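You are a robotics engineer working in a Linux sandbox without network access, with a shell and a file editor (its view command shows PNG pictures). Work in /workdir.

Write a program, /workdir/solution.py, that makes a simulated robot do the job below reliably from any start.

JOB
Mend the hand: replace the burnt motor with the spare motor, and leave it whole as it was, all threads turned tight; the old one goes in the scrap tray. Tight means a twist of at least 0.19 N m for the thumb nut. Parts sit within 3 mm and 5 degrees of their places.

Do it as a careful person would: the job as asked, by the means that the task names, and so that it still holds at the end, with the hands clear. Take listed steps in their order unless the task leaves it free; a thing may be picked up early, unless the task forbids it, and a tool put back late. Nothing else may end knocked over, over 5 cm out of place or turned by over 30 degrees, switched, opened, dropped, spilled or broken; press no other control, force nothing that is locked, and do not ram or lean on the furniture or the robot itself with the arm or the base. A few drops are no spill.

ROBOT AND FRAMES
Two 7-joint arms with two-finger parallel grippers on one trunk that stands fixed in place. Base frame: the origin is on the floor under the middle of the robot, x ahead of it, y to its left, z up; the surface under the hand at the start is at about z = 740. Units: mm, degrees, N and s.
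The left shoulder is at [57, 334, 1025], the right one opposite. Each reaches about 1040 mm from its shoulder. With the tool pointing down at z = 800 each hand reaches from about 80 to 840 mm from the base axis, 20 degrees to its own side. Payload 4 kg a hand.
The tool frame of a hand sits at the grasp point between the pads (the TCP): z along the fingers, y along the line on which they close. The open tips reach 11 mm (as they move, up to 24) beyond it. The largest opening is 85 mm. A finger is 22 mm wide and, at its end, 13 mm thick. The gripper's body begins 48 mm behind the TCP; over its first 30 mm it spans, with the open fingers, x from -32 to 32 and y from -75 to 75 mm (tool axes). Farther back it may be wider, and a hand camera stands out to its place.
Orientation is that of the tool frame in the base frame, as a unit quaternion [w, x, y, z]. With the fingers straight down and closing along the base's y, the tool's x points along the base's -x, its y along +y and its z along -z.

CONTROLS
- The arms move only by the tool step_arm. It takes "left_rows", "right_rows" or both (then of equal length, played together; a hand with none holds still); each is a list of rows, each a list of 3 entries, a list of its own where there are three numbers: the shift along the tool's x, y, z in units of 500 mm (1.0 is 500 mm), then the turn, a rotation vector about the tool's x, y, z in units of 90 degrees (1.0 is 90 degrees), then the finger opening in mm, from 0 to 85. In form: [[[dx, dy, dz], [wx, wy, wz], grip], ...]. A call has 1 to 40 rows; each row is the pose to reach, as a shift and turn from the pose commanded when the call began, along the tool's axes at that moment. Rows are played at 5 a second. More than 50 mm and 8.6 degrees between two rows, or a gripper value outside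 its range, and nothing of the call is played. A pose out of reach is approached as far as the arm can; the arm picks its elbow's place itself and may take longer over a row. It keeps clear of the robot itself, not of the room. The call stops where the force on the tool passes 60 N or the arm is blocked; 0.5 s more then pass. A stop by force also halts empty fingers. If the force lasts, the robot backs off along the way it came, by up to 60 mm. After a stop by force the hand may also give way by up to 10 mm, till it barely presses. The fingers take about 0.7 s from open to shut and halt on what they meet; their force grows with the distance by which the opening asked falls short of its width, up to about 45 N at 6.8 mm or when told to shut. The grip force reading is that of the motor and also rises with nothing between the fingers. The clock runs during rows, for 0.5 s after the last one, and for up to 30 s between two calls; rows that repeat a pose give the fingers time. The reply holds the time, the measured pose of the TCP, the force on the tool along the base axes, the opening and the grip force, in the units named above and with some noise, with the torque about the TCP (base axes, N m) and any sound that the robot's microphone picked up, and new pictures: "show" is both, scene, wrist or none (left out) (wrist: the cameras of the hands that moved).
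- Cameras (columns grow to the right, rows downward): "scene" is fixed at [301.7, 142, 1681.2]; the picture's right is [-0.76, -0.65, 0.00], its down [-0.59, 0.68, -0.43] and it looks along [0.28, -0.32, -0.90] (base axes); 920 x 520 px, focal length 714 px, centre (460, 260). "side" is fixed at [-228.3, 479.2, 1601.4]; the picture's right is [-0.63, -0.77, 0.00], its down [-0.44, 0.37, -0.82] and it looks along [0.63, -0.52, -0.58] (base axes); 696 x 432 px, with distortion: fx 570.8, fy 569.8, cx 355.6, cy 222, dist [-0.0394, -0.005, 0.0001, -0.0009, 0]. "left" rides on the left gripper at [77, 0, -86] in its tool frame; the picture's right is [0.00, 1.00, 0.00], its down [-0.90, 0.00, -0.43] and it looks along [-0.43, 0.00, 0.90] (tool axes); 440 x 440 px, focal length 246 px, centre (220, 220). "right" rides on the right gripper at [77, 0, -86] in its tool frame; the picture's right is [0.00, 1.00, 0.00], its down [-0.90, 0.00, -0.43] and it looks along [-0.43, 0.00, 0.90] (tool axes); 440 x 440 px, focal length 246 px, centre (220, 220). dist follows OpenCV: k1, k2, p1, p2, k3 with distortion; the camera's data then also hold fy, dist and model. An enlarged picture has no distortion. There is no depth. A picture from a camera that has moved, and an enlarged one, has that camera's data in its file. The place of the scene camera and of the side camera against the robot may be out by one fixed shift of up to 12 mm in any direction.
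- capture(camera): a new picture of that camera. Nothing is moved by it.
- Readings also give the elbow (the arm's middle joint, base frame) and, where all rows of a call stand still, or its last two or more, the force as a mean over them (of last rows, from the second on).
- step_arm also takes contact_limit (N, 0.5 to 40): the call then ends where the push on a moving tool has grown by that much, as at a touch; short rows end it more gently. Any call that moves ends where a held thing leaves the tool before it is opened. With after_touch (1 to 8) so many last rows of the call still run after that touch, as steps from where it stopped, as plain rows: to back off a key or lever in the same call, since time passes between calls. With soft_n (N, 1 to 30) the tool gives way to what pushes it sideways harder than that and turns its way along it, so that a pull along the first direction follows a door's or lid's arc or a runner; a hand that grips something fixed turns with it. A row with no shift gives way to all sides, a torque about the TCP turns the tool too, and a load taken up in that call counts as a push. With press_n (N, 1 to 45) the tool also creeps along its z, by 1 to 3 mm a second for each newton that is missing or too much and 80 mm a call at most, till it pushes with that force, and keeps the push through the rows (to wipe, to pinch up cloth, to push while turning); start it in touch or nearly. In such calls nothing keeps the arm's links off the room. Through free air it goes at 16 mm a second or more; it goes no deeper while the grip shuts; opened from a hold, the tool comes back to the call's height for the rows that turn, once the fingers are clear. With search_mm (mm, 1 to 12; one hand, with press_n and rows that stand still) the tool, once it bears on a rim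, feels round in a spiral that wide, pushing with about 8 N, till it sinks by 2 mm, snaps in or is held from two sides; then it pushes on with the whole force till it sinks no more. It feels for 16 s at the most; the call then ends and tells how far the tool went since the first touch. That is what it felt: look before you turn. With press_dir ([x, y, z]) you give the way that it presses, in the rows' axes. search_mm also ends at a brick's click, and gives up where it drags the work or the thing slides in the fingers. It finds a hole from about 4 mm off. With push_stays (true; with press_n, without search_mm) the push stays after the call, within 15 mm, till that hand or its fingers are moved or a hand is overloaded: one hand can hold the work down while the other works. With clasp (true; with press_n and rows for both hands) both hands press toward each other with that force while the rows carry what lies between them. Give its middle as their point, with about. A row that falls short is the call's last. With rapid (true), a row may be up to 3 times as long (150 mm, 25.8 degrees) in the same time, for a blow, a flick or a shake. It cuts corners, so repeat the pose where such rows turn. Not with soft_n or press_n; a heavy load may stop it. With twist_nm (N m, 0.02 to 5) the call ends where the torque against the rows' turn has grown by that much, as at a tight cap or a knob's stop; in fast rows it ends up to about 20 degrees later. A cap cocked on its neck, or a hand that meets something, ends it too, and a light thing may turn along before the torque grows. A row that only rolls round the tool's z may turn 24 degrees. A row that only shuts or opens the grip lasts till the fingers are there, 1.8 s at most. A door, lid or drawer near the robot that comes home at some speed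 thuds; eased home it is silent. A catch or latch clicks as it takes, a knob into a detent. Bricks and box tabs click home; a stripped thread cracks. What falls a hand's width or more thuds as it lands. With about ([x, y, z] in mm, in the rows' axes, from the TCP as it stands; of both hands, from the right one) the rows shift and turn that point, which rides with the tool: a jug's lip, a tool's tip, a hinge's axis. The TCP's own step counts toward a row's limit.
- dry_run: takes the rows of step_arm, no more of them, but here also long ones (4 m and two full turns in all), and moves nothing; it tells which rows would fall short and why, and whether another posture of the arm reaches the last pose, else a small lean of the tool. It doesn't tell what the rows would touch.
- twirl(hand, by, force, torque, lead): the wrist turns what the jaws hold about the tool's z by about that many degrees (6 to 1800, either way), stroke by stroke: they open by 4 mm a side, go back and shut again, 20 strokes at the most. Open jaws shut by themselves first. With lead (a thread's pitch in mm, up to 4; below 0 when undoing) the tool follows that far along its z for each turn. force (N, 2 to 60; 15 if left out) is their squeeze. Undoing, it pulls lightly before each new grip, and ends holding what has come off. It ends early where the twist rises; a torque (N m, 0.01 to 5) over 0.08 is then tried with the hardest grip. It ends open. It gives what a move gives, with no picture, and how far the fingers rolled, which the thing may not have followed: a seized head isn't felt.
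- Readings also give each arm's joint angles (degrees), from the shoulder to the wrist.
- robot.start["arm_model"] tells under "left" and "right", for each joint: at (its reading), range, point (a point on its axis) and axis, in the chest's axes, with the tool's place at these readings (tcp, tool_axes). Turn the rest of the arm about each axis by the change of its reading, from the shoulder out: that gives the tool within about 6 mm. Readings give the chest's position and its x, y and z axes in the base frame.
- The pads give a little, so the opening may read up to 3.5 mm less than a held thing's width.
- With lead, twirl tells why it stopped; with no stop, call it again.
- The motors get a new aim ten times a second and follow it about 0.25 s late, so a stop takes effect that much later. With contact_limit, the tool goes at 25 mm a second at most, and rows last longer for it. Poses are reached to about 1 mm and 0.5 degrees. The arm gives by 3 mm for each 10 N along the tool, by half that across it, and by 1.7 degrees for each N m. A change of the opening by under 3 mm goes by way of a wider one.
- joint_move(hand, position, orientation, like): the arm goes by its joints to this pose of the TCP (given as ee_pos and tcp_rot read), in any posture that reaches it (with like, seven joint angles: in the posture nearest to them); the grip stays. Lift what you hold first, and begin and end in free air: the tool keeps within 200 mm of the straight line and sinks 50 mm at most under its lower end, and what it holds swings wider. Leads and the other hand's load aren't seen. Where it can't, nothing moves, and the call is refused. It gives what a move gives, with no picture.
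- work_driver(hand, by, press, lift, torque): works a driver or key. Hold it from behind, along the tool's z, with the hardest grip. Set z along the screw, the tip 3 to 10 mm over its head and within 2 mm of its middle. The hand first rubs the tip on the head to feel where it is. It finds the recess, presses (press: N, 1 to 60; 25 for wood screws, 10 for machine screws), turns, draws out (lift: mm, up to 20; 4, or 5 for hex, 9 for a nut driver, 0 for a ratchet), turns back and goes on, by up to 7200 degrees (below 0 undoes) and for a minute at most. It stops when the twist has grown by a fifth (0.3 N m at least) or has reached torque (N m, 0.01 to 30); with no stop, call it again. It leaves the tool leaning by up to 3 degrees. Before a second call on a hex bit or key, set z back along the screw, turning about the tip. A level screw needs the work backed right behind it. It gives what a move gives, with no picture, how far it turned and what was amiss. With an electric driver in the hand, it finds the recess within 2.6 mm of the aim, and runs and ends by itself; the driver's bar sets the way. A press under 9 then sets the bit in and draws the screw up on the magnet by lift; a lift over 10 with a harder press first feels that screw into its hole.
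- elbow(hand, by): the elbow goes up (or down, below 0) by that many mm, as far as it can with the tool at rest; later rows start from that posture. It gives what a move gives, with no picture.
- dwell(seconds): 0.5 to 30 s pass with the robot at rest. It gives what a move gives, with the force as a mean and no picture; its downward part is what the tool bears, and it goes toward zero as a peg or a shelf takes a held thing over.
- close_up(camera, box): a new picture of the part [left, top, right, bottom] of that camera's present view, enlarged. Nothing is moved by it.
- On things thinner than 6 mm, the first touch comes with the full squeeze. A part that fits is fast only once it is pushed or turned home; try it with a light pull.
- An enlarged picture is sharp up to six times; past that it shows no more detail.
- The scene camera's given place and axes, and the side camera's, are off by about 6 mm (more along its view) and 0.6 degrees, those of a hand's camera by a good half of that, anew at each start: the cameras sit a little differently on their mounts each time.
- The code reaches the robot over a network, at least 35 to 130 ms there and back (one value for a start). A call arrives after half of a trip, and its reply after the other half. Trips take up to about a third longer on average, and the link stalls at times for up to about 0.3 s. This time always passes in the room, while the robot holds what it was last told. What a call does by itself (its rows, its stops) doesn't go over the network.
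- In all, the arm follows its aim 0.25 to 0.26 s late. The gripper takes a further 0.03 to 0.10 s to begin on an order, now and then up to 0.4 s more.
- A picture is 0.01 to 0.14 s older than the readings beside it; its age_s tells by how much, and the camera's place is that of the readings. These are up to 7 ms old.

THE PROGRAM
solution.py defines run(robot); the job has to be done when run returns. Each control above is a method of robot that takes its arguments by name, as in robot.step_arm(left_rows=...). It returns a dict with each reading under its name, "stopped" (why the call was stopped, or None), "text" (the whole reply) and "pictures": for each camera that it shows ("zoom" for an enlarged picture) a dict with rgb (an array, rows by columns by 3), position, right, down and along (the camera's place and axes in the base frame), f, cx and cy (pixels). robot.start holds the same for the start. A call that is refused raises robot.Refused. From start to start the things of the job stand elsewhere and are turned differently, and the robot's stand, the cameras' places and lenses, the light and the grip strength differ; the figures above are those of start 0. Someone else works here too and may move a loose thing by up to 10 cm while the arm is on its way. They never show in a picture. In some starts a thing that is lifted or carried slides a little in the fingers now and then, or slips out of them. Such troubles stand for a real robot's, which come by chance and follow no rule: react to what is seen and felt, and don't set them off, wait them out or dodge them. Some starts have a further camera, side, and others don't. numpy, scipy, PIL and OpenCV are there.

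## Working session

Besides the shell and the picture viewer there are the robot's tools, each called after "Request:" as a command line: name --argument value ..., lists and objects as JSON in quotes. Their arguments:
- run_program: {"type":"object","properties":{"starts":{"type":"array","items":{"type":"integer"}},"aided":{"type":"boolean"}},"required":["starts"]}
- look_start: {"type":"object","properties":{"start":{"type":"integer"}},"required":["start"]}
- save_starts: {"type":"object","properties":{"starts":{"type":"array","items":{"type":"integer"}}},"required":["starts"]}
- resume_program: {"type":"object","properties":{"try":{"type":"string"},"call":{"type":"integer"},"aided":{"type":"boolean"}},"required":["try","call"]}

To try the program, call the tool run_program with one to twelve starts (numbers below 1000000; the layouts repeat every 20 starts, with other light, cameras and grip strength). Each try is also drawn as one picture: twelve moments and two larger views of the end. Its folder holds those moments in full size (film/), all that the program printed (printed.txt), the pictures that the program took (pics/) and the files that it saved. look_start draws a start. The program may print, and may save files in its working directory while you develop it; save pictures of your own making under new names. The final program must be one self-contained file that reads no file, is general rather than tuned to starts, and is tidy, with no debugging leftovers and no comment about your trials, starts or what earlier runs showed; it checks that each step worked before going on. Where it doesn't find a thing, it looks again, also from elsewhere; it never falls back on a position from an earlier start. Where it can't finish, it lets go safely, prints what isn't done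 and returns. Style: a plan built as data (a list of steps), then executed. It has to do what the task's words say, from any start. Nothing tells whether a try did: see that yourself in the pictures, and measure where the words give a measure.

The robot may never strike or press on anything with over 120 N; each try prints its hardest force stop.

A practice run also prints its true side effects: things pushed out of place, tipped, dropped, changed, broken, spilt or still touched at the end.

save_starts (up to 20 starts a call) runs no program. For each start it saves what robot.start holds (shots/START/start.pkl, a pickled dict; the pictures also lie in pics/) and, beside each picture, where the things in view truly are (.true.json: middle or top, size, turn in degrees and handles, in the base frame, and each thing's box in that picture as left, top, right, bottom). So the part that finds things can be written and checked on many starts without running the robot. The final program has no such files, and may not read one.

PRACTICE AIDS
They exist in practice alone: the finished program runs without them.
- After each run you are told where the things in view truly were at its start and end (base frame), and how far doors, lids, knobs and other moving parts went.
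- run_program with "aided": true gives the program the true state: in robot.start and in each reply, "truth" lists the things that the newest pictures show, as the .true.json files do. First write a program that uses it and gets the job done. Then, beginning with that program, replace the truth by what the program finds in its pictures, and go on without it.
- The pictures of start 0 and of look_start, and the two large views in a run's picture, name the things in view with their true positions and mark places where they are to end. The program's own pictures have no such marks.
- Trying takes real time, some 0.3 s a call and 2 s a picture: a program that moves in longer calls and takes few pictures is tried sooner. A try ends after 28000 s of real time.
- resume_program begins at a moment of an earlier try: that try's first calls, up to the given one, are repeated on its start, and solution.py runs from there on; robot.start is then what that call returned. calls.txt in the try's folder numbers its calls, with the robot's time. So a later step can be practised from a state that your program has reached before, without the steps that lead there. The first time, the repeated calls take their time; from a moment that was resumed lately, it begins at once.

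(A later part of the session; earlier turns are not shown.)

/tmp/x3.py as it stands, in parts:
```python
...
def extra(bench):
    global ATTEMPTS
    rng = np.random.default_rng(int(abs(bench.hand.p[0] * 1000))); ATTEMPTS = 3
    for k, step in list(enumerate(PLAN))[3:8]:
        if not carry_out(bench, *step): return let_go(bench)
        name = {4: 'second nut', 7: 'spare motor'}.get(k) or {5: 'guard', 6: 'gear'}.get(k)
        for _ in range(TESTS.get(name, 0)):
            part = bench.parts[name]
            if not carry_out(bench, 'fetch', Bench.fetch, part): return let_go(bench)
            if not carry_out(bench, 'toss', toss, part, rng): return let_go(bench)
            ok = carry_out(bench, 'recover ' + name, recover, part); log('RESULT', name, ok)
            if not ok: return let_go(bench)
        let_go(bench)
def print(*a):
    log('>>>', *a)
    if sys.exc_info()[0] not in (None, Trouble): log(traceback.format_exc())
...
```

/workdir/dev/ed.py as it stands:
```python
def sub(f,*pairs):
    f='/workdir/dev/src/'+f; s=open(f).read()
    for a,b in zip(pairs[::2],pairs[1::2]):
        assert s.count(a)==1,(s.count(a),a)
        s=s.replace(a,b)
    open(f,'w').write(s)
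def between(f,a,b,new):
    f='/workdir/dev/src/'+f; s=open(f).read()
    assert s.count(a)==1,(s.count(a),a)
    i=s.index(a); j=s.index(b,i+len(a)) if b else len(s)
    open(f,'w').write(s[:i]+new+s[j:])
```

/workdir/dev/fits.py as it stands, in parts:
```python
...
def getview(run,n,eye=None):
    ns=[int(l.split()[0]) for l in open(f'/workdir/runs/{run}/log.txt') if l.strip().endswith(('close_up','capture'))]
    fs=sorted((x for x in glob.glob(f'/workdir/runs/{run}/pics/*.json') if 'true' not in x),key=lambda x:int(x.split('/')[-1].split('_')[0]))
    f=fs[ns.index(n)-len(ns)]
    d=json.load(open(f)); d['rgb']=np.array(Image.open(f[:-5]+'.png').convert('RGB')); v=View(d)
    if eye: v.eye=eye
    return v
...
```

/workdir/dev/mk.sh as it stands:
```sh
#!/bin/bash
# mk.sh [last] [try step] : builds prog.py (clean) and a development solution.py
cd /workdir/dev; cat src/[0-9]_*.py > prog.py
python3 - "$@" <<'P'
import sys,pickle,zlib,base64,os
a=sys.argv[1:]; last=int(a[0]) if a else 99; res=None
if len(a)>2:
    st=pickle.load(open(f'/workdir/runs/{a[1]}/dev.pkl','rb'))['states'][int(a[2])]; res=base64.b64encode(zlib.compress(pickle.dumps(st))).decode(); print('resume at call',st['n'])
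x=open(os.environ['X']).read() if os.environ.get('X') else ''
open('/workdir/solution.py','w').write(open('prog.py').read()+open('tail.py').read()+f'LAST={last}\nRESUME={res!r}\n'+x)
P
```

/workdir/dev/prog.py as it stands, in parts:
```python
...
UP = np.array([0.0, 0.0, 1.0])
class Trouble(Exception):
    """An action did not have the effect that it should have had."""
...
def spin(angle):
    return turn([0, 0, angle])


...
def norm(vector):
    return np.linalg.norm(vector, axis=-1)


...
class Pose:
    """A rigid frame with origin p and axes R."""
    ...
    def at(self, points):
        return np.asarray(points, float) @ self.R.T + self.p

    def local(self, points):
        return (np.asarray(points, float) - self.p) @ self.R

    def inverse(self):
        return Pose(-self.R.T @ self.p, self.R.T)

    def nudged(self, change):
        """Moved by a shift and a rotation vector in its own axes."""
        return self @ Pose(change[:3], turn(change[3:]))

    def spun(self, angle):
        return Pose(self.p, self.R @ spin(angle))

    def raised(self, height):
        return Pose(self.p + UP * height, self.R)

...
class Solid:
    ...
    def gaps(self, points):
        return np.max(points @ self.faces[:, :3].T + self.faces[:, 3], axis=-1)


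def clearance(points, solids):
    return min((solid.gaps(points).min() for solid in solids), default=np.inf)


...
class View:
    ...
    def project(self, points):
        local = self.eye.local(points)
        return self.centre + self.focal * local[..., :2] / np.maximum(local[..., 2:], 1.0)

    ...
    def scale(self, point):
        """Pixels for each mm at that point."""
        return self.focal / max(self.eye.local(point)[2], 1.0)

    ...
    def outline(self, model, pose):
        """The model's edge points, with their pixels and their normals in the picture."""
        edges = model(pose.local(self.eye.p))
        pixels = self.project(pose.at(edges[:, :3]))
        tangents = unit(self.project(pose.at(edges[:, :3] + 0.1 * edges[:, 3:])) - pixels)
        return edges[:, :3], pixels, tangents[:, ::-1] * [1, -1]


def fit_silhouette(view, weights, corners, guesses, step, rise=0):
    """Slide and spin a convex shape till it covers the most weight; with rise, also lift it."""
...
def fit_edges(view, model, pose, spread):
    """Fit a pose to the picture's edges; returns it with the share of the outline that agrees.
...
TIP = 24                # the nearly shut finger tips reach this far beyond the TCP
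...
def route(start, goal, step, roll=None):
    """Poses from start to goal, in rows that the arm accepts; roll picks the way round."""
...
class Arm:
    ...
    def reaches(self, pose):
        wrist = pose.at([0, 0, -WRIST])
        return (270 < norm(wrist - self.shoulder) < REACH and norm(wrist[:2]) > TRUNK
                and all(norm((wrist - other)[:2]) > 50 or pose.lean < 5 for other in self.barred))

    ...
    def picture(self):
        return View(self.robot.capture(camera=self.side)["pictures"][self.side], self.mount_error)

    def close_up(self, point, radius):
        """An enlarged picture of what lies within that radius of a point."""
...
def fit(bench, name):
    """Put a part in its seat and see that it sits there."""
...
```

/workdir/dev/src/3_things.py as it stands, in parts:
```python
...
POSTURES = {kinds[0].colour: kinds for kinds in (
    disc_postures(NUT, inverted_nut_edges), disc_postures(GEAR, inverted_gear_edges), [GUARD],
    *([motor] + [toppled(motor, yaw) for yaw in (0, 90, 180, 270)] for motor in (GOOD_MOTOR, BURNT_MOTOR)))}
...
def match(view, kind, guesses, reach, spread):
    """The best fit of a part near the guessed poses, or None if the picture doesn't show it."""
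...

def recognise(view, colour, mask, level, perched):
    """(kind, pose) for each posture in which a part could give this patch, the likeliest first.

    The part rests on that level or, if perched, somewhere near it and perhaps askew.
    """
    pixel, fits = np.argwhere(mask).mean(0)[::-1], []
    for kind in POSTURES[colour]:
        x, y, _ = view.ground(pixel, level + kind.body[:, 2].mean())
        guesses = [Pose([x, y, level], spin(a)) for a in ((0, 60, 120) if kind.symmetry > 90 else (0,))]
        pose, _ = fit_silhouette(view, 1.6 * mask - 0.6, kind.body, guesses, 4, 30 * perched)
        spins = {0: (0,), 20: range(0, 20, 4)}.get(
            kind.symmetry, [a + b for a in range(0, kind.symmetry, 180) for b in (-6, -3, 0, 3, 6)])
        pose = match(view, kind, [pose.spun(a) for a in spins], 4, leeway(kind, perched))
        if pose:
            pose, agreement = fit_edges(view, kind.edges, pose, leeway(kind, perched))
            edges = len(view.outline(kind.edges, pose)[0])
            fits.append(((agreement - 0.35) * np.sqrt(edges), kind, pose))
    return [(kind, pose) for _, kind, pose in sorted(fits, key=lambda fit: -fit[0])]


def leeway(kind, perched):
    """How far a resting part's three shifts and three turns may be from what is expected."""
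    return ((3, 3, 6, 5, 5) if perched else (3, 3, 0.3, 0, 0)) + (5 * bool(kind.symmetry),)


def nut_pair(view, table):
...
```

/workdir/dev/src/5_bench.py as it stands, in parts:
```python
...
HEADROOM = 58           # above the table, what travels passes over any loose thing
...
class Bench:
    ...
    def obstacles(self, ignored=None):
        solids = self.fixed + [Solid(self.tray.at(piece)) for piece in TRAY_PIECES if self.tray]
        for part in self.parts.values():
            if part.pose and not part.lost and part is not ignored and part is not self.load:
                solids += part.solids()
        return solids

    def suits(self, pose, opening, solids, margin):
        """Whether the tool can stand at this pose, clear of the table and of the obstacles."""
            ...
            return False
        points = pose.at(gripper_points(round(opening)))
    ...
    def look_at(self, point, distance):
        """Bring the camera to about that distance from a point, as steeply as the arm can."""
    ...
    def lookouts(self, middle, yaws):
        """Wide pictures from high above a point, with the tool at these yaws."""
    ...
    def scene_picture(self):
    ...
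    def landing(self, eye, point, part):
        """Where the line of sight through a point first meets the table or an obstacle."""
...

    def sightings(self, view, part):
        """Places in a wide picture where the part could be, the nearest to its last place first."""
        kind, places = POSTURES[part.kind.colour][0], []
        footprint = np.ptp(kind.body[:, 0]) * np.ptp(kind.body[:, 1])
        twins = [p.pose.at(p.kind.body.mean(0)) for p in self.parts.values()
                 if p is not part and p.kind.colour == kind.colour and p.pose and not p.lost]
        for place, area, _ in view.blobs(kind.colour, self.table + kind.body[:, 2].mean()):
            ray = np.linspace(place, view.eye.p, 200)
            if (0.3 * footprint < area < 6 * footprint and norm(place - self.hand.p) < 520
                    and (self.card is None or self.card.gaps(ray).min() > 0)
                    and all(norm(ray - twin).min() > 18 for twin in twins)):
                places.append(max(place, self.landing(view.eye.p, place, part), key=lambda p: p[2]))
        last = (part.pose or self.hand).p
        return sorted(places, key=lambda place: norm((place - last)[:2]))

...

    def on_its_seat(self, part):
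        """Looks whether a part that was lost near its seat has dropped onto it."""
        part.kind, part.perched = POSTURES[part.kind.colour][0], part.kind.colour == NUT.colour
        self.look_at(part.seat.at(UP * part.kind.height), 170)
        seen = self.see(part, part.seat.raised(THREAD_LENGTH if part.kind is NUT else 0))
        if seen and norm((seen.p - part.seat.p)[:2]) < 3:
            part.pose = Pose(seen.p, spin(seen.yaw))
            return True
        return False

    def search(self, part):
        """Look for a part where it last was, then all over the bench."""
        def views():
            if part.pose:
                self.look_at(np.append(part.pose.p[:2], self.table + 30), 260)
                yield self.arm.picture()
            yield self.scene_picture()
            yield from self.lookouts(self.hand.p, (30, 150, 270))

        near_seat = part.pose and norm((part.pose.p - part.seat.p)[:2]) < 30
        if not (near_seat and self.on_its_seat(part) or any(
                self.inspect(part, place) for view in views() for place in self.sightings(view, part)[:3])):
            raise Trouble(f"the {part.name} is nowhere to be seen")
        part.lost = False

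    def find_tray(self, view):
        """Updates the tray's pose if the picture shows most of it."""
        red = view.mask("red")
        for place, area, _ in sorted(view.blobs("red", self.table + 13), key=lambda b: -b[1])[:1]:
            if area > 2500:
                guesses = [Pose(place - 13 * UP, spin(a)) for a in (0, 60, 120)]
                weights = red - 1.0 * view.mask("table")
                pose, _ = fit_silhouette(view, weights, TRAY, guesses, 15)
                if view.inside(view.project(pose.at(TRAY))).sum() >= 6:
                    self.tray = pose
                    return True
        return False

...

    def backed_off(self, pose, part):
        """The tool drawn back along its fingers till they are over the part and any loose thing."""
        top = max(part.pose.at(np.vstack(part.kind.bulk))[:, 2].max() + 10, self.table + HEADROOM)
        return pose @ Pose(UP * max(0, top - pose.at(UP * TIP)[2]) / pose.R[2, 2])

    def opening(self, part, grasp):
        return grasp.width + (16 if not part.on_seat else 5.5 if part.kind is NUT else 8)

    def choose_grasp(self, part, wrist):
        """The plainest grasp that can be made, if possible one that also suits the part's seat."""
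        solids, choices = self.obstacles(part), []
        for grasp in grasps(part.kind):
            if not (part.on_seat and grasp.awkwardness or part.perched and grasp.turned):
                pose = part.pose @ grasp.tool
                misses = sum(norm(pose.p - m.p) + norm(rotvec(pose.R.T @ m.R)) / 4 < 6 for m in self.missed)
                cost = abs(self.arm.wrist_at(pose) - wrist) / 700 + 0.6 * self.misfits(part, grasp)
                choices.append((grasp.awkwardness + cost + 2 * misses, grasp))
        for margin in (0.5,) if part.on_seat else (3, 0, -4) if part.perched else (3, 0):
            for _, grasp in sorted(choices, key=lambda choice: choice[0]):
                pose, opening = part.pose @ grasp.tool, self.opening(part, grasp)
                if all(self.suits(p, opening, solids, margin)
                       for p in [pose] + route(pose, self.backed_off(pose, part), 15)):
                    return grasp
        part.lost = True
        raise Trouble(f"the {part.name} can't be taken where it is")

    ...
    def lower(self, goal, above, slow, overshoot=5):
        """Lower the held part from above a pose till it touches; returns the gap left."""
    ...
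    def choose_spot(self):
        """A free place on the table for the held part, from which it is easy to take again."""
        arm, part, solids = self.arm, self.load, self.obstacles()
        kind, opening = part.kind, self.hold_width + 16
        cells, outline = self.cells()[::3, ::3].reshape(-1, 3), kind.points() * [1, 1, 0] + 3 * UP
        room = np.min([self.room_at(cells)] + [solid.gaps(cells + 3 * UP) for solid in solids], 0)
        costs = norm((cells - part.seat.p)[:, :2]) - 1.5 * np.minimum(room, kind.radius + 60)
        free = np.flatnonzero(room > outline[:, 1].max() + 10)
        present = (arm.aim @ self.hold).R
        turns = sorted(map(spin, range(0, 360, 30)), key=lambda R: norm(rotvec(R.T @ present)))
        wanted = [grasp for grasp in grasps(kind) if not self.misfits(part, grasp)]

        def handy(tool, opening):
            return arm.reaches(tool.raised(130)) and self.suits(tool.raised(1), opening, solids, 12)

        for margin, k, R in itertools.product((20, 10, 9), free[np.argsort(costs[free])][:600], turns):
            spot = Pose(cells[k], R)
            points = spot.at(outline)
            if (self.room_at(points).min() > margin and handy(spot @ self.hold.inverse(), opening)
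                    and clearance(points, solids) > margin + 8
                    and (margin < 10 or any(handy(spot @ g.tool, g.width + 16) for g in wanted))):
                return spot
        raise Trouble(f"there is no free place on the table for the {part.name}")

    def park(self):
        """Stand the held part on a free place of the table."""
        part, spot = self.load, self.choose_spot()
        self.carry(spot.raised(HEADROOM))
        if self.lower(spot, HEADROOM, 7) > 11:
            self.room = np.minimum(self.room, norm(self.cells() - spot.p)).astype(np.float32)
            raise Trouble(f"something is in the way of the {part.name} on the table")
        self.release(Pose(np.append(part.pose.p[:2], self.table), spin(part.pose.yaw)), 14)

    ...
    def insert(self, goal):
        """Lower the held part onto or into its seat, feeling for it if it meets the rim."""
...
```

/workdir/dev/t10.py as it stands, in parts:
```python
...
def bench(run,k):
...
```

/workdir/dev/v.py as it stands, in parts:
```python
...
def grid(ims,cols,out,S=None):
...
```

```bash
cd /workdir/runs && grep "^hand" 018_start26/log.txt; sed -n '/^FOUND second nut True NUT .242/,/^RESULT/p' 018_start26/log.txt | grep -v "truth\|match" | sed 's/extra.recover.//' | cut -c1-190 | head -24; echo; sed -n '/^FOUND/,/>>> trouble/p' 018_start33/log.txt | grep -E "jaws|lower|see/" | sed 's/extra.recover.//' | cut -c1-130 | head -24; python3 -c "
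import pickle;d=pickle.load(open('018_start26/dev.pkl','rb'));print(d['states'][3]['state']['b']['tray'])"
```

```text
hand ([590.3, 107.0, 740.0], -90.0, 0.0) err [-0.34, 3.71, 3.31, 0.19, 0.04, 0.21] tray ([549.5, -201.9, 740.0], 89.4, 0.0)
154 341.2 fetch/take/travel 3 [529.7, -139.0, 824.7] y16.1 l0.0 q 113.7 F [-0.5, 0.3, 0.3] T -0.01 w 38.9 0.0 
155 fetch/take/see/close_up close_up
156 343.1 fetch/take/search/<genexpr>/views/look_at/travel 5 [566.5, -111.2, 943.2] y29.9 l0.1 q 106.3 F [0.3, -0.1, -0.1] T 0.02 w 38.9 0.0 
157 fetch/take/search/<genexpr>/views/picture capture
158 344.9 fetch/take/search/<genexpr>/inspect/look_at/travel 4 [568.6, -112.4, 857.8] y29.9 l0.1 q 105.3 F [0.1, -0.4, 0.3] T 0.0 w 38.9 0.1 
159 fetch/take/search/<genexpr>/inspect/close_up close_up
160 352.1 fetch/take/travel 22 [528.6, -135.1, 821.4] y-167.3 l0.2 q -47.4 F [1.0, -1.1, 0.3] T -0.02 w 38.9 0.1 
161 fetch/take/see/close_up close_up
162 354.1 fetch/take/search/<genexpr>/views/look_at/travel 5 [483.6, -133.2, 944.7] y-179.9 l0.0 q -39.7 F [0.8, 0.0, -0.2] T -0.01 w 38.9 0.1 
163 fetch/take/search/<genexpr>/views/picture capture
164 355.8 fetch/take/search/<genexpr>/inspect/look_at/travel 4 [483.3, -135.4, 858.1] y-179.9 l0.0 q -38.6 F [0.4, 0.7, 0.5] T -0.01 w 38.9 0.1 
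165 fetch/take/search/<genexpr>/inspect/close_up close_up
166 362.2 fetch/take/travel 6 [521.5, -139.5, 820.6] y-141.1 l0.2 q -72.2 F [0.0, 0.1, 0.2] T 0.0 w 38.9 0.1 
167 fetch/take/see/close_up close_up
168 364.9 fetch/take/creep 13 [522.4, -140.4, 788.3] y-141.2 l0.2 q -71.7 F [-0.1, -0.2, 1.2] T 0.02 w 38.9 0.5 stopped in row 10 : TOUCH; the commanded pose now lies on the row's line, as f
>>> trouble (recover second nut): the fingers met something on their way to the second nut
169 365.6 extra/withdraw/jaws 1 [522.4, -140.4, 788.3] y-141.2 l0.2 q -71.8 F [0.3, -0.3, -0.2] T -0.05 w 38.9 0.0 
170 366.6 extra/withdraw/jaws 1 [522.4, -140.3, 788.3] y-141.2 l0.2 q -71.8 F [0.3, 1.4, 0.1] T 0.02 w 44.5 0.0 
171 371.4 extra/withdraw/move 21 [521.4, -140.1, 889.7] y-141.2 l0.1 q -74.0 F [0.1, 0.2, 0.1] T 0.03 w 44.5 0.1 
172 379.6 fetch/take/travel 21 [523.6, -137.5, 837.9] y55.5 l0.3 q 77.0 F [0.5, -1.0, 0.0] T -0.01 w 38.8 0.0 
173 381.6 fetch/take/travel 7 [524.1, -136.2, 821.9] y8.8 l0.0 q 119.9 F [0.0, -0.1, -0.3] T 0.0 w 38.8 0.0 
174 fetch/take/see/close_up close_up
175 385.4 fetch/take/creep 14 [525.2, -140.1, 770.8] y8.8 l0.0 q 119.3 F [-0.4, -0.4, 0.5] T -0.02 w 38.8 0.2 
176 391.0 fetch/take/jaws 1 [525.3, -140.4, 770.8] y8.8 l0.1 q 119.3 F [0.8, -0.5, 0.5] T -0.04 w 24.9 53.5 

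149 fetch/take/see/close_up close_up
151 331.0 fetch/take/jaws 1 [716.2, -28.6, 769.2] y137.4 l10.3 q 23.4 F [0.0, 0.3, 0.4] T 0.06 w 23.2 49.9 
156 348.2 fetch/park/lower/creep 20 [428.8, -2.6, 769.4] y0.1 l10.1 q 137.2 F [-0.1, -0.2, 1.2] T 0.0 w 23.2 49.9 stopped in row 2
157 349.2 fetch/park/release/jaws 1 [427.9, -3.0, 769.4] y0.1 l10.1 q 137.1 F [-0.7, 0.2, -0.8] T -0.04 w 36.8 0.0 
160 fetch/take/see/close_up close_up
162 358.5 fetch/take/jaws 1 [428.8, -3.5, 768.7] y0.8 l0.3 q 129.8 F [-0.4, -0.1, -0.3] T -0.01 w 22.8 49.6 
166 372.2 fetch/park/lower/creep 20 [427.2, -2.4, 768.7] y0.0 l0.2 q 129.0 F [1.4, -0.3, 1.7] T 0.03 w 22.8 49.7 stopped in row 19
167 373.1 fetch/park/release/jaws 1 [427.2, -2.4, 768.7] y0.0 l0.2 q 129.0 F [-0.2, -0.4, 0.5] T -0.01 w 36.9 0.1 
170 fetch/take/see/close_up close_up
172 382.8 fetch/take/jaws 1 [426.0, -2.2, 769.5] y0.5 l0.4 q 127.3 F [0.4, -1.1, 0.3] T 0.01 w 23.3 49.2 
176 396.3 fetch/park/lower/creep 20 [425.9, -3.7, 769.4] y0.0 l0.2 q 128.7 F [0.4, -0.2, 0.3] T 0.03 w 23.3 50.0 stopped in row 19
177 397.2 fetch/park/release/jaws 1 [425.9, -3.7, 769.3] y0.0 l0.2 q 128.7 F [0.5, -0.1, 0.6] T 0.0 w 38.1 0.1 
180 fetch/take/see/close_up close_up
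182 406.8 fetch/take/jaws 1 [426.2, -3.1, 769.8] y1.0 l0.3 q 126.7 F [0.4, -0.1, 0.2] T 0.01 w 23.4 50.1 
186 419.7 fetch/park/lower/creep 20 [425.1, -2.7, 769.6] y0.1 l0.1 q 127.4 F [-0.7, 0.5, 0.5] T -0.03 w 23.4 49.4 stopped in row 2
187 420.7 fetch/park/release/jaws 1 [425.1, -2.7, 769.6] y0.1 l0.1 q 127.4 F [0.2, -0.7, 0.1] T 0.03 w 38.0 0.0 
190 fetch/take/see/close_up close_up
192 430.1 fetch/take/jaws 1 [425.3, -3.3, 769.3] y0.1 l0.3 q 126.2 F [-0.2, 0.3, 0.4] T 0.0 w 23.2 49.8 
196 443.8 fetch/park/lower/creep 20 [426.2, -3.1, 769.2] y0.1 l0.1 q 127.1 F [-0.1, 0.1, -0.5] T 0.01 w 23.2 49.4 stopped in row 1
197 444.8 fetch/park/release/jaws 1 [426.2, -3.1, 769.2] y0.1 l0.1 q 127.1 F [0.3, 0.2, 0.2] T 0.0 w 37.0 0.1 
200 fetch/take/see/close_up close_up
202 454.8 fetch/take/jaws 1 [425.3, -4.1, 768.7] y0.6 l0.5 q 125.8 F [0.2, 0.2, 0.2] T 0.04 w 23.2 49.9 
('Pose', [549.5375260037329, -201.89012931954426, 740.0317377239993], [[0.010045442966144425, -0.9999495432648658, 0.0], [0.999949543264866, 0.010045442966144428, 0.0], [0.0, 0.0, 0.9999999999999999]])
```

View /workdir/runs/018_start26/film.png

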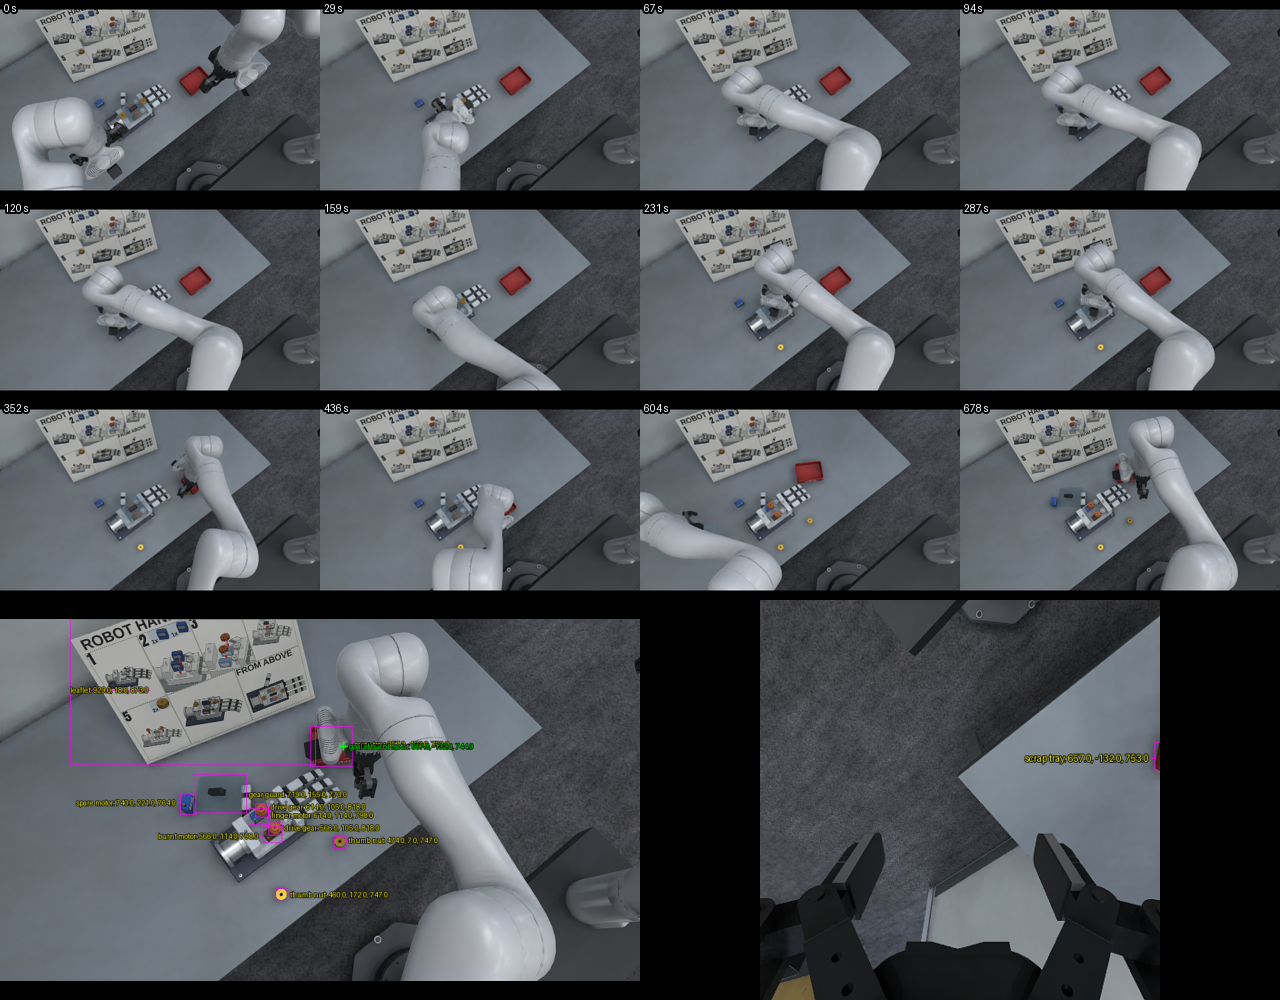

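```bash
cd /workdir/runs && sed -n '/^176 /,/^RESULT/p' 018_start26/log.txt | sed 's/extra.recover.//' | cut -c1-170 | head -24; cd ../dev; python3 fits.py 018_start26:153,167,174,311 018_start24:237 018_start27:189 018_start35:193,263
```

```text
176 391.0 fetch/take/jaws 1 [525.3, -140.4, 770.8] y8.8 l0.1 q 119.3 F [0.8, -0.5, 0.5] T -0.04 w 24.9 53.5 
177 394.1 fetch/lift/move 13 [524.4, -139.0, 823.3] y8.8 l0.1 q 119.6 F [-0.4, 0.1, -0.8] T 0.02 w 24.9 53.9 
178 395.3 fetch/park/carry/travel 1 [524.5, -138.9, 825.8] y8.8 l0.1 q 119.6 F [-0.1, -0.9, -0.1] T 0.03 w 24.9 54.0 
179 397.4 fetch/park/carry/travel 8 [472.3, 8.5, 828.0] y0.0 l0.4 q 130.2 F [0.1, 0.8, -2.0] T 0.01 w 24.9 53.9 
180 401.8 fetch/park/lower/creep 20 [472.1, 5.8, 770.9] y0.0 l0.1 q 128.1 F [0.5, -0.7, 0.9] T 0.02 w 24.9 54.1 stopped in row 19 : TOUCH; the commanded pose now lies on 
181 402.8 fetch/park/release/jaws 1 [472.1, 5.9, 770.8] y0.0 l0.0 q 128.1 F [-0.8, -0.2, 0.6] T 0.02 w 38.8 0.1 
182 405.5 fetch/park/release/move 11 [472.4, 7.1, 823.2] y0.1 l0.2 q 129.1 F [-0.7, -0.9, 0.2] T -0.01 w 38.8 0.1 
183 407.9 fetch/take/travel 2 [475.5, 5.9, 821.5] y0.1 l0.1 q 129.3 F [0.2, 0.5, 0.5] T 0.01 w 38.8 0.1 
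184 fetch/take/see/close_up close_up
   match NUT guess ([475.4, 5.7, 740.0], 0.0, 0.0) -> ([477.5, 7.8, 740.3], -0.0, 0.0) 0.84
      truth thumb nut [477.0, 8.0, 747.0] 180.0 0 fit-true [0.5, -0.2, 0.3] guess-true [-1.6, -2.3, 0.0]
185 411.6 fetch/take/creep 15 [476.8, 7.7, 767.9] y0.0 l0.0 q 127.8 F [0.2, 0.2, -0.7] T 0.0 w 38.8 0.1 
186 417.2 fetch/take/jaws 1 [476.8, 7.6, 768.1] y0.0 l0.0 q 127.8 F [-0.2, -0.3, 0.4] T 0.0 w 24.8 53.9 
187 420.6 fetch/lift/move 14 [476.8, 7.9, 822.2] y0.0 l0.0 q 129.6 F [-0.8, 0.0, -0.9] T -0.01 w 24.8 54.1 
>>> done: recover second nut
RESULT second nut True
```

View /tmp/a.png

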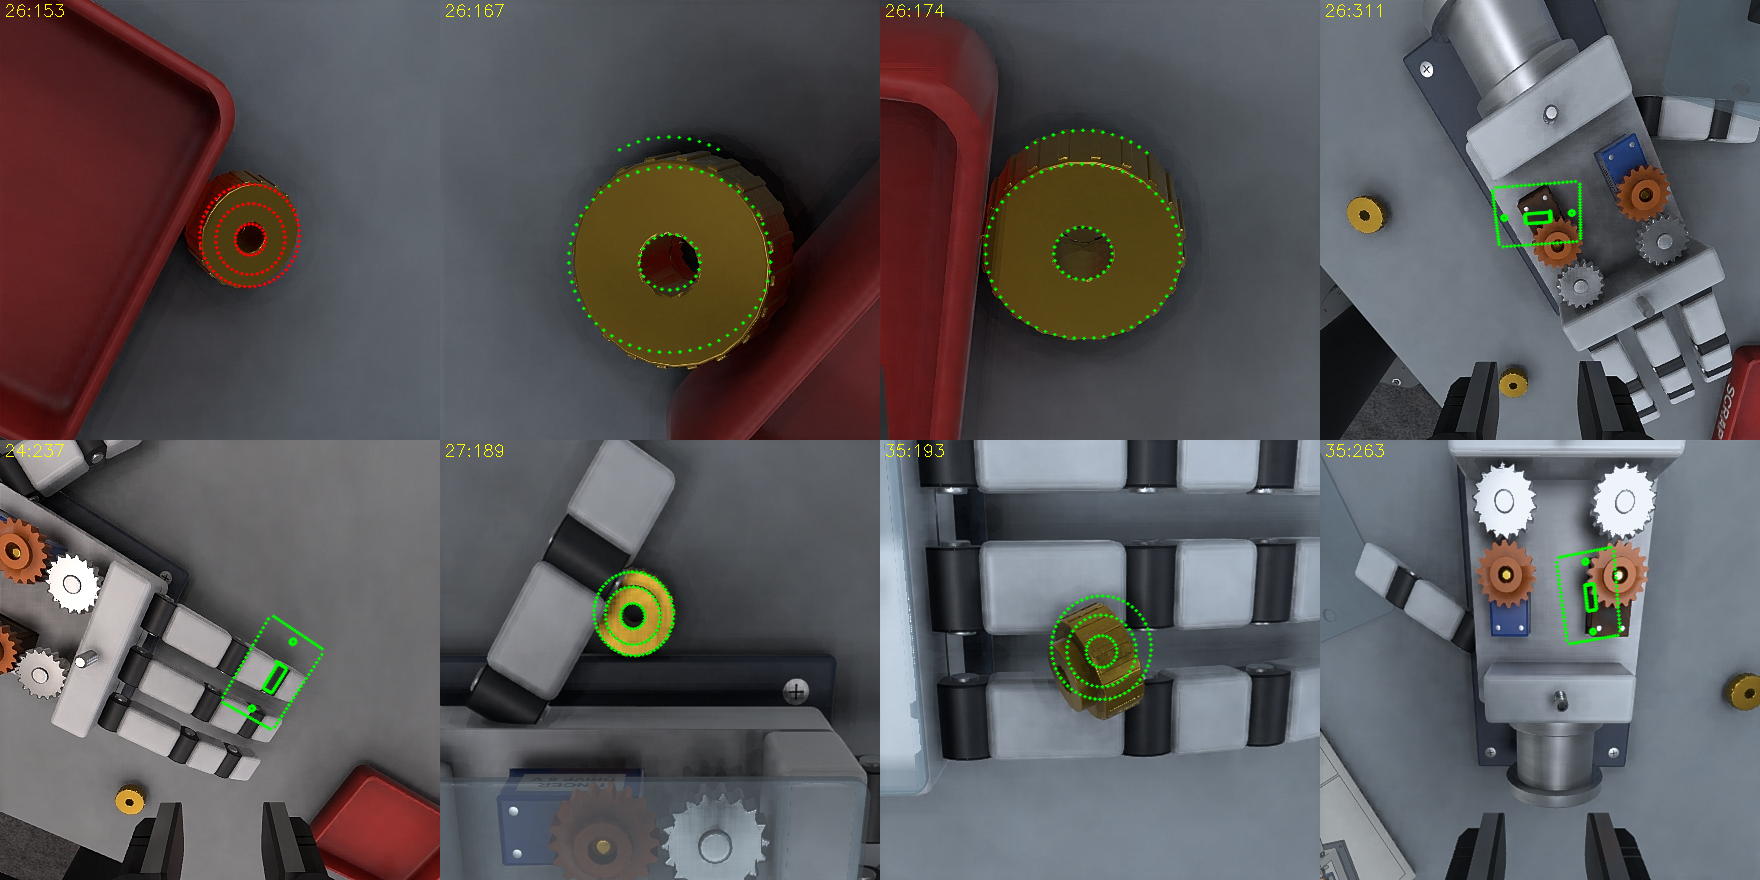

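```bash
cd /workdir/dev && cat > /tmp/e.py <<'P'
import sys; sys.path.insert(0,'/workdir/dev')
from ed import *
between('3_things.py','def recognise(','def leeway(','''def recognise(view, colour, mask, level, perched):
    """(kind, pose) for each posture in which a part could give this patch, the likeliest first.

    The part rests on that level or, if perched, somewhere near it and perhaps askew.
    """
    pixel, fits = np.argwhere(mask).mean(0)[::-1], []
    tilts = [(0, 0, 0)] + [(18, 0, 0), (-18, 0, 0), (0, 18, 0), (0, -18, 0)] * perched
    for kind in POSTURES[colour]:
        middle = Pose(kind.body.mean(0))
        x, y, _ = view.ground(pixel, level + middle.p[2])
        guesses = [Pose([x, y, level], spin(a)) for a in ((0, 60, 120) if kind.symmetry > 90 else (0,))]
        pose, _ = fit_silhouette(view, 1.6 * mask - 0.6, kind.body, guesses, 4, 30 * perched)
        spins = {0: (0,), 20: range(0, 20, 4)}.get(
            kind.symmetry, [a + b for a in range(0, kind.symmetry, 180) for b in (-6, -3, 0, 3, 6)])
        guesses = [pose.spun(a) @ middle.nudged((0, 0, 0) + tilt) @ middle.inverse()
                   for a in spins for tilt in tilts]
        pose = match(view, kind, guesses, 4, leeway(kind, perched))
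        if pose:
            pose, agreement = fit_edges(view, kind.edges, pose, leeway(kind, perched))
            edges = len(view.outline(kind.edges, pose)[0])
            fits.append(((agreement - 0.35) * np.sqrt(edges), kind, pose))
    return [(kind, pose) for _, kind, pose in sorted(fits, key=lambda fit: -fit[0])]


''')
f='5_bench.py'
between(f,'    def sightings(','    def on_its_seat(','''    def twins(self, part):
        """The middles of the other parts that have this one's colour."""
        return [other.pose.at(other.kind.body.mean(0)) for other in self.parts.values()
                if other is not part and other.kind.colour == part.kind.colour and other.pose and not other.lost]

    def sightings(self, view, part):
        """Places in a wide picture where the part could be, the likeliest first."""
        kind, last, places = POSTURES[part.kind.colour][0], (part.pose or self.hand).p, []
        for ground, area, _ in view.blobs(kind.colour, self.table + kind.body[:, 2].mean()):
            place = max(ground, self.landing(view.eye.p, ground, part), key=lambda point: point[2])
            size = area * (view.scale(ground) / view.scale(place)) ** 2 / np.ptp(kind.body, axis=0)[:2].prod()
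            ray = np.linspace(ground, view.eye.p, 200)
            if (0.25 < size < 4 and norm(place - self.hand.p) < 520
                    and (self.card is None or self.card.gaps(ray).min() > 0)
                    and all(norm(ray - twin).min() > 18 for twin in self.twins(part))):
                places.append((norm((place - last)[:2]) + place[2] + 400 * max(0, 0.8 - size), place))
        return [place for _, place in sorted(places, key=lambda entry: entry[0])]

    def inspect(self, part, place):
        """Look closely at a place; if the part rests there, notes how and returns True."""
        colour, solids = part.kind.colour, self.obstacles(part)
        self.look_at(place, 200)
        view = self.arm.close_up(place, POSTURES[colour][0].radius + 40)
        blobs = [blob for blob in view.blobs(colour, place[2]) if blob[1] > 80]
        blobs = sorted(blobs, key=lambda blob: norm(blob[0] - place))[:2]
        for (middle, _, mask), perched in itertools.product(blobs, (False, True)):
            level = self.landing(view.eye.p, middle, part)[2] if perched else self.table
            for kind, pose in recognise(view, colour, mask, level, perched):
                possible = -4 < pose.p[2] - self.table < 115 if perched \\
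                    else clearance(pose.at(2 * UP), solids) > 0
                if possible and all(norm(pose.at(kind.body.mean(0)) - twin) > 12 for twin in self.twins(part)):
                    part.kind, part.pose, part.perched = kind, pose, perched
                    return True
        return False

''')
between(f,'    def search(','    def find_tray(','''    def search(self, part):
        """Look for a part where it last was, then all over the bench."""
        def views():
            if part.pose:
                self.look_at(np.append(part.pose.p[:2], self.table + 30), 260)
                yield self.arm.picture()
            yield from self.lookouts(self.hand.p, (30, 150, 270))
            yield self.scene_picture()

        def places():
            tried = []
            for view in views():
                fresh = [place for place in self.sightings(view, part)
                         if all(norm(place - other) > 20 for other in tried)][:3]
                tried += fresh
                yield from fresh

        near_seat = part.pose and norm((part.pose.p - part.seat.p)[:2]) < 30
        if not (near_seat and self.on_its_seat(part) or any(self.inspect(part, p) for p in places())):
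            raise Trouble(f"the {part.name} is nowhere to be seen")
        part.lost = False

''')
between(f,'    def backed_off(','    def opening(','''    def backed_off(self, pose, part=None):
        """The tool drawn back along its fingers till they are over the part and any loose thing."""
        top = self.table + HEADROOM
        if part:
            top = max(top, part.pose.at(np.vstack(part.kind.bulk))[:, 2].max() + 10)
        return pose @ Pose(UP * max(0, top - pose.at(UP * TIP)[2]) / pose.R[2, 2])

''')
sub(f,'''                if all(self.suits(p, opening, solids, margin)
                       for p in [pose] + route(pose, self.backed_off(pose, part), 15)):
''','''                if self.suits(pose, grasp.width, solids, margin) and all(
                        self.suits(p, opening, solids, margin)
                        for p in [pose] + route(pose, self.backed_off(pose, part), 15)):
''','''            return arm.reaches(tool.raised(130)) and self.suits(tool.raised(1), opening, solids, 12)
''','''            return arm.reaches(tool.raised(130)) and all(
                self.suits(pose, opening, solids, 12) for pose in (tool, self.backed_off(tool.raised(-20))))
''','handy(spot @ self.hold.inverse(), opening)','handy(spot.raised(1) @ self.hold.inverse(), opening)',
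'''        if self.lower(spot, HEADROOM, 7) > 11:
''','''        if self.lower(spot, HEADROOM, 7) > (30 if part.perched else 11):
''')
P
python3 /tmp/e.py; sed -i "s/^TESTS = .*/TESTS = {'guard': 2, 'gear': 2, 'spare motor': 2}/" /tmp/x3.py; X=/tmp/x3.py ./mk.sh 3; cat > t11.py <<'P'
# t11.py run:n:part ... : sightings + offline look
import sys
from t10 import *
ims=[]
for a in sys.argv[1:]:
    run,n,name=a.split(':'); b=bench(run,3); part=b.parts[name]; v=getview(run,int(n)); v.eye=v.stated.nudged(b.arm.mount_error)
    S=b.sightings(v,part); print(a,[b.hand.local(p).round().tolist() for p in S[:6]])
    im=v.rgb.astype(np.uint8)
    for i,p in enumerate(S): cv2.putText(im,str(i),tuple(int(x) for x in v.project(p)),0,.6,(255,0,255),2)
    ims.append(im)
grid(ims,4,'/tmp/a.png',440)
P
for r in 24 25 26 35; do grep -A12 "^DROP.*11[01].0\]" ../runs/018_start$r/log.txt | grep capture | tail -1 | cut -c1-20; done
```

```text
233 extra/recover/se
232 extra/recover/se
309 extra/recover/se
259 extra/recover/se
```

```bash
cd /workdir/dev && sed -i "s/^TESTS = .*/TESTS = {}/; s/    for k, step in list(enumerate(PLAN))\[3:8\]:/    TESTS.update([{'guard': 4}, {'gear': 4}, {'spare motor': 4}][{490: 0, 690: 0, 590: 1, 540: 2}.get(int(round(bench.hand.p[0], -1)), 1)])\n    for k, step in list(enumerate(PLAN))[3:8 if 'spare motor' in TESTS else 7 if 'gear' in TESTS else 6]:/" /tmp/x3.py && X=/tmp/x3.py ./mk.sh 3
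```

```text
(no output)
```

Request:
run_program --starts '[24,25,26,27,33,35,20,30]' --aided true

```text
start 24: the program ran to its end; ended at 548 s after 278 calls; force stops 0; side effects: none; picture: runs/019_start24/film.png
truly, at the start (base frame, mm): finger motor middle [514.0, 164.0, 798.0], turned -90.0 degrees; spare motor middle [427.0, 358.0, 764.0], turned -157.0 degrees; drive gear middle [466.0, 155.0, 818.0], turned -90.0 degrees; drive gear middle [514.0, 155.0, 818.0], turned -90.0 degrees; gear guard middle [490.0, 157.0, 838.0], turned -90.0 degrees; thumb nut middle [490.0, 206.0, 838.0], turned -90.0 degrees; thumb nut middle [490.0, 108.0, 838.0], turned -90.0 degrees; burnt motor middle [466.0, 164.0, 798.0], turned -90.0 degrees; scrap tray top [450.0, -150.0, 744.0], turned -90.0 degrees; scrap tray middle [450.0, -150.0, 753.0], turned -90.0 degrees
truly, at the end (base frame, mm): finger motor middle [514.0, 164.0, 798.0], turned -90.0 degrees; spare motor middle [427.0, 358.0, 764.0], turned -157.0 degrees; drive gear middle [466.0, 155.0, 818.0], turned -90.0 degrees; drive gear middle [514.0, 154.0, 818.0], turned -92.0 degrees; gear guard middle [660.0, 41.0, 751.0], turned -90.0 degrees; thumb nut middle [631.0, 267.0, 747.0], turned -67.0 degrees; thumb nut middle [374.0, 56.0, 747.0], turned -107.0 degrees; burnt motor middle [466.0, 164.0, 798.0], turned -90.0 degrees; scrap tray top [450.0, -150.0, 744.0], turned -90.0 degrees; leaflet middle [868.0, 27.0, 873.0], turned -85.0 degrees; scrap tray middle [450.0, -150.0, 753.0], turned -90.0 degrees

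start 25: the program ran to its end; ended at 399 s after 179 calls; force stops 0; side effects: none; picture: runs/019_start25/film.png
truly, at the start (base frame, mm): finger motor middle [714.0, 164.0, 798.0], turned -90.0 degrees; spare motor middle [784.0, 319.0, 764.0], turned -30.0 degrees; drive gear middle [666.0, 155.0, 818.0], turned -90.0 degrees; drive gear middle [714.0, 155.0, 818.0], turned -90.0 degrees; gear guard middle [690.0, 157.0, 838.0], turned -90.0 degrees; thumb nut middle [690.0, 206.0, 838.0], turned -90.0 degrees; thumb nut middle [690.0, 108.0, 838.0], turned -90.0 degrees; burnt motor middle [666.0, 164.0, 798.0], turned -90.0 degrees; scrap tray top [650.0, -150.0, 744.0], turned -90.0 degrees; scrap tray middle [650.0, -150.0, 753.0], turned -90.0 degrees
truly, at the end (base frame, mm): finger motor middle [714.0, 164.0, 798.0], turned -90.0 degrees; spare motor middle [784.0, 319.0, 764.0], turned -30.0 degrees; drive gear middle [666.0, 155.0, 818.0], turned -90.0 degrees; drive gear middle [714.0, 155.0, 818.0], turned -90.0 degrees; gear guard middle [603.0, 149.0, 756.0], turned -91.0 degrees; thumb nut middle [559.0, 223.0, 747.0], turned -165.0 degrees; thumb nut middle [575.0, 56.0, 747.0], turned -37.0 degrees; burnt motor middle [666.0, 164.0, 798.0], turned -90.0 degrees; scrap tray top [650.0, -150.0, 744.0], turned -90.0 degrees; scrap tray middle [650.0, -150.0, 753.0], turned -90.0 degrees

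start 26: the program ran to its end; ended at 453 s after 201 calls; force stops 0; side effects: none; picture: runs/019_start26/film.png
truly, at the start (base frame, mm): finger motor middle [614.0, 114.0, 798.0], turned -90.0 degrees; spare motor middle [721.0, 205.0, 764.0], turned 86.0 degrees; drive gear middle [566.0, 105.0, 818.0], turned -90.0 degrees; drive gear middle [614.0, 105.0, 818.0], turned -90.0 degrees; gear guard middle [590.0, 107.0, 838.0], turned -90.0 degrees; thumb nut middle [590.0, 156.0, 838.0], turned -90.0 degrees; thumb nut middle [590.0, 58.0, 838.0], turned -90.0 degrees; burnt motor middle [566.0, 114.0, 798.0], turned -90.0 degrees; scrap tray top [550.0, -200.0, 744.0], turned -90.0 degrees; scrap tray middle [550.0, -200.0, 753.0], turned -90.0 degrees
truly, at the end (base frame, mm): finger motor middle [614.0, 114.0, 798.0], turned -90.0 degrees; spare motor middle [721.0, 205.0, 764.0], turned 86.0 degrees; drive gear middle [588.0, 105.0, 796.0], turned -82.0 degrees; drive gear middle [614.0, 105.0, 818.0], turned -90.0 degrees; gear guard middle [535.0, 382.0, 751.0], turned -90.0 degrees; thumb nut middle [459.0, 157.0, 747.0], turned -97.0 degrees; thumb nut middle [474.0, 7.0, 747.0], turned -120.0 degrees; burnt motor middle [566.0, 114.0, 798.0], turned -90.0 degrees; scrap tray top [550.0, -200.0, 744.0], turned -90.0 degrees; leaflet middle [929.0, 18.0, 873.0], turned -103.0 degrees; scrap tray middle [550.0, -200.0, 753.0], turned -90.0 degrees

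start 27: the program ran to its end; ended at 715 s after 357 calls; force stops 0; side effects: none; picture: runs/019_start27/film.png
truly, at the start (base frame, mm): finger motor middle [564.0, 164.0, 798.0], turned -90.0 degrees; spare motor middle [418.0, 152.0, 764.0], turned -18.0 degrees; drive gear middle [516.0, 155.0, 818.0], turned -90.0 degrees; drive gear middle [564.0, 155.0, 818.0], turned -90.0 degrees; gear guard middle [540.0, 157.0, 838.0], turned -90.0 degrees; thumb nut middle [540.0, 206.0, 838.0], turned -90.0 degrees; thumb nut middle [540.0, 108.0, 838.0], turned -90.0 degrees; burnt motor middle [516.0, 164.0, 798.0], turned -90.0 degrees; scrap tray top [500.0, -150.0, 744.0], turned -90.0 degrees; scrap tray middle [500.0, -150.0, 753.0], turned -90.0 degrees
truly, at the end (base frame, mm): finger motor middle [564.0, 164.0, 798.0], turned -90.0 degrees; spare motor middle [425.0, 312.0, 764.0], turned -150.0 degrees; drive gear middle [410.0, 237.0, 746.0], turned -90.0 degrees; drive gear middle [564.0, 155.0, 818.0], turned -80.0 degrees; gear guard middle [486.0, 432.0, 751.0], turned -90.0 degrees; thumb nut middle [679.0, 267.0, 747.0], turned -173.0 degrees; thumb nut middle [424.0, 57.0, 747.0], turned -107.0 degrees; burnt motor middle [499.0, -150.0, 768.0], turned -100.0 degrees; scrap tray top [500.0, -150.0, 744.0], turned -90.0 degrees

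start 33: the program ran to its end; ended at 473 s after 220 calls; force stops 0; side effects: none; picture: runs/019_start33/film.png
truly, at the start (base frame, mm): finger motor middle [564.0, 164.0, 798.0], turned -90.0 degrees; spare motor middle [446.0, 92.0, 764.0], turned -148.0 degrees; drive gear middle [516.0, 155.0, 818.0], turned -90.0 degrees; drive gear middle [564.0, 155.0, 818.0], turned -90.0 degrees; gear guard middle [540.0, 157.0, 838.0], turned -90.0 degrees; thumb nut middle [540.0, 206.0, 838.0], turned -90.0 degrees; thumb nut middle [540.0, 108.0, 838.0], turned -90.0 degrees; burnt motor middle [516.0, 164.0, 798.0], turned -90.0 degrees; scrap tray top [500.0, -150.0, 744.0], turned -90.0 degrees; scrap tray middle [500.0, -150.0, 753.0], turned -90.0 degrees
truly, at the end (base frame, mm): finger motor middle [564.0, 164.0, 798.0], turned -90.0 degrees; spare motor middle [536.0, 172.0, 799.0], turned -7.0 degrees; drive gear middle [411.0, 178.0, 746.0], turned -92.0 degrees; drive gear middle [564.0, 155.0, 818.0], turned -95.0 degrees; gear guard middle [500.0, 432.0, 751.0], turned -90.0 degrees; thumb nut middle [680.0, 252.0, 747.0], turned -173.0 degrees; thumb nut middle [666.0, 56.0, 747.0], turned -108.0 degrees; burnt motor middle [501.0, -149.0, 768.0], turned -80.0 degrees; scrap tray top [500.0, -150.0, 744.0], turned -90.0 degrees; leaflet middle [882.0, 230.0, 873.0], turned -69.0 degrees; scrap tray middle [500.0, -150.0, 753.0], turned -90.0 degrees

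start 35: the program ran to its end; ended at 595 s after 308 calls; force stops 0; side effects: none; picture: runs/019_start35/film.png
truly, at the start (base frame, mm): finger motor middle [514.0, 214.0, 798.0], turned -90.0 degrees; spare motor middle [370.0, 488.0, 764.0], turned -168.0 degrees; drive gear middle [466.0, 205.0, 818.0], turned -90.0 degrees; drive gear middle [514.0, 205.0, 818.0], turned -90.0 degrees; gear guard middle [490.0, 207.0, 838.0], turned -90.0 degrees; thumb nut middle [490.0, 256.0, 838.0], turned -90.0 degrees; thumb nut middle [490.0, 158.0, 838.0], turned -90.0 degrees; burnt motor middle [466.0, 214.0, 798.0], turned -90.0 degrees; scrap tray top [450.0, -100.0, 744.0], turned -90.0 degrees; scrap tray middle [450.0, -100.0, 753.0], turned -90.0 degrees; leaflet middle [770.0, 273.0, 873.0], turned -69.0 degrees
truly, at the end (base frame, mm): finger motor middle [514.0, 213.0, 798.0], turned -90.0 degrees; spare motor middle [370.0, 488.0, 764.0], turned -168.0 degrees; drive gear middle [466.0, 204.0, 818.0], turned -90.0 degrees; drive gear middle [514.0, 204.0, 818.0], turned -89.0 degrees; gear guard middle [403.0, 209.0, 756.0], turned -90.0 degrees; thumb nut middle [355.0, 275.0, 747.0], turned -149.0 degrees; thumb nut middle [375.0, 106.0, 747.0], turned -103.0 degrees; burnt motor middle [466.0, 214.0, 798.0], turned -90.0 degrees; scrap tray top [450.0, -100.0, 744.0], turned -90.0 degrees; leaflet middle [774.0, 275.0, 873.0], turned -70.0 degrees; scrap tray middle [450.0, -100.0, 753.0], turned -90.0 degrees

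start 20: the program ran to its end; ended at 444 s after 211 calls; force stops 0; side effects: hr gear1 on the floor; picture: runs/019_start20/film.png
truly, at the start (base frame, mm): finger motor middle [614.0, 64.0, 798.0], turned -90.0 degrees; spare motor middle [526.0, -18.0, 764.0], turned -18.0 degrees; drive gear middle [566.0, 55.0, 818.0], turned -90.0 degrees; drive gear middle [614.0, 55.0, 818.0], turned -90.0 degrees; gear guard middle [590.0, 57.0, 838.0], turned -90.0 degrees; thumb nut middle [590.0, 106.0, 838.0], turned -90.0 degrees; thumb nut middle [590.0, 8.0, 838.0], turned -90.0 degrees; burnt motor middle [566.0, 64.0, 798.0], turned -90.0 degrees; scrap tray top [550.0, -250.0, 744.0], turned -90.0 degrees; scrap tray middle [550.0, -250.0, 753.0], turned -90.0 degrees
truly, at the end (base frame, mm): finger motor middle [614.0, 64.0, 798.0], turned -90.0 degrees; spare motor middle [526.0, -18.0, 764.0], turned -18.0 degrees; drive gear middle [83.0, 89.0, 6.0], turned -44.0 degrees; drive gear middle [614.0, 55.0, 818.0], turned -90.0 degrees; gear guard middle [550.0, 332.0, 751.0], turned -90.0 degrees; thumb nut middle [461.0, 122.0, 747.0], turned 170.0 degrees; thumb nut middle [489.0, -89.0, 747.0], turned -106.0 degrees; burnt motor middle [566.0, 64.0, 798.0], turned -90.0 degrees; scrap tray top [550.0, -250.0, 744.0], turned -90.0 degrees; leaflet middle [882.0, -34.0, 873.0], turned -77.0 degrees; scrap tray middle [550.0, -250.0, 753.0], turned -90.0 degrees

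start 30: the program ran to its end; ended at 463 s after 206 calls; force stops 0; side effects: none; picture: runs/019_start30/film.png
truly, at the start (base frame, mm): finger motor middle [664.0, 14.0, 798.0], turned -90.0 degrees; spare motor middle [625.0, 174.0, 764.0], turned 170.0 degrees; drive gear middle [616.0, 5.0, 818.0], turned -90.0 degrees; drive gear middle [664.0, 5.0, 818.0], turned -90.0 degrees; gear guard middle [640.0, 7.0, 838.0], turned -90.0 degrees; thumb nut middle [640.0, 56.0, 838.0], turned -90.0 degrees; thumb nut middle [640.0, -42.0, 838.0], turned -90.0 degrees; burnt motor middle [616.0, 14.0, 798.0], turned -90.0 degrees; scrap tray top [600.0, -300.0, 744.0], turned -90.0 degrees; scrap tray middle [600.0, -300.0, 753.0], turned -90.0 degrees
truly, at the end (base frame, mm): finger motor middle [664.0, 14.0, 798.0], turned -90.0 degrees; spare motor middle [625.0, 174.0, 764.0], turned 170.0 degrees; drive gear middle [597.0, 76.0, 754.0], turned -134.0 degrees; drive gear middle [664.0, 5.0, 818.0], turned -90.0 degrees; gear guard middle [750.0, 237.0, 751.0], turned -90.0 degrees; thumb nut middle [510.0, 71.0, 747.0], turned -174.0 degrees; thumb nut middle [526.0, -93.0, 747.0], turned -72.0 degrees; burnt motor middle [616.0, 14.0, 798.0], turned -90.0 degrees; scrap tray top [600.0, -300.0, 744.0], turned -90.0 degrees
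```

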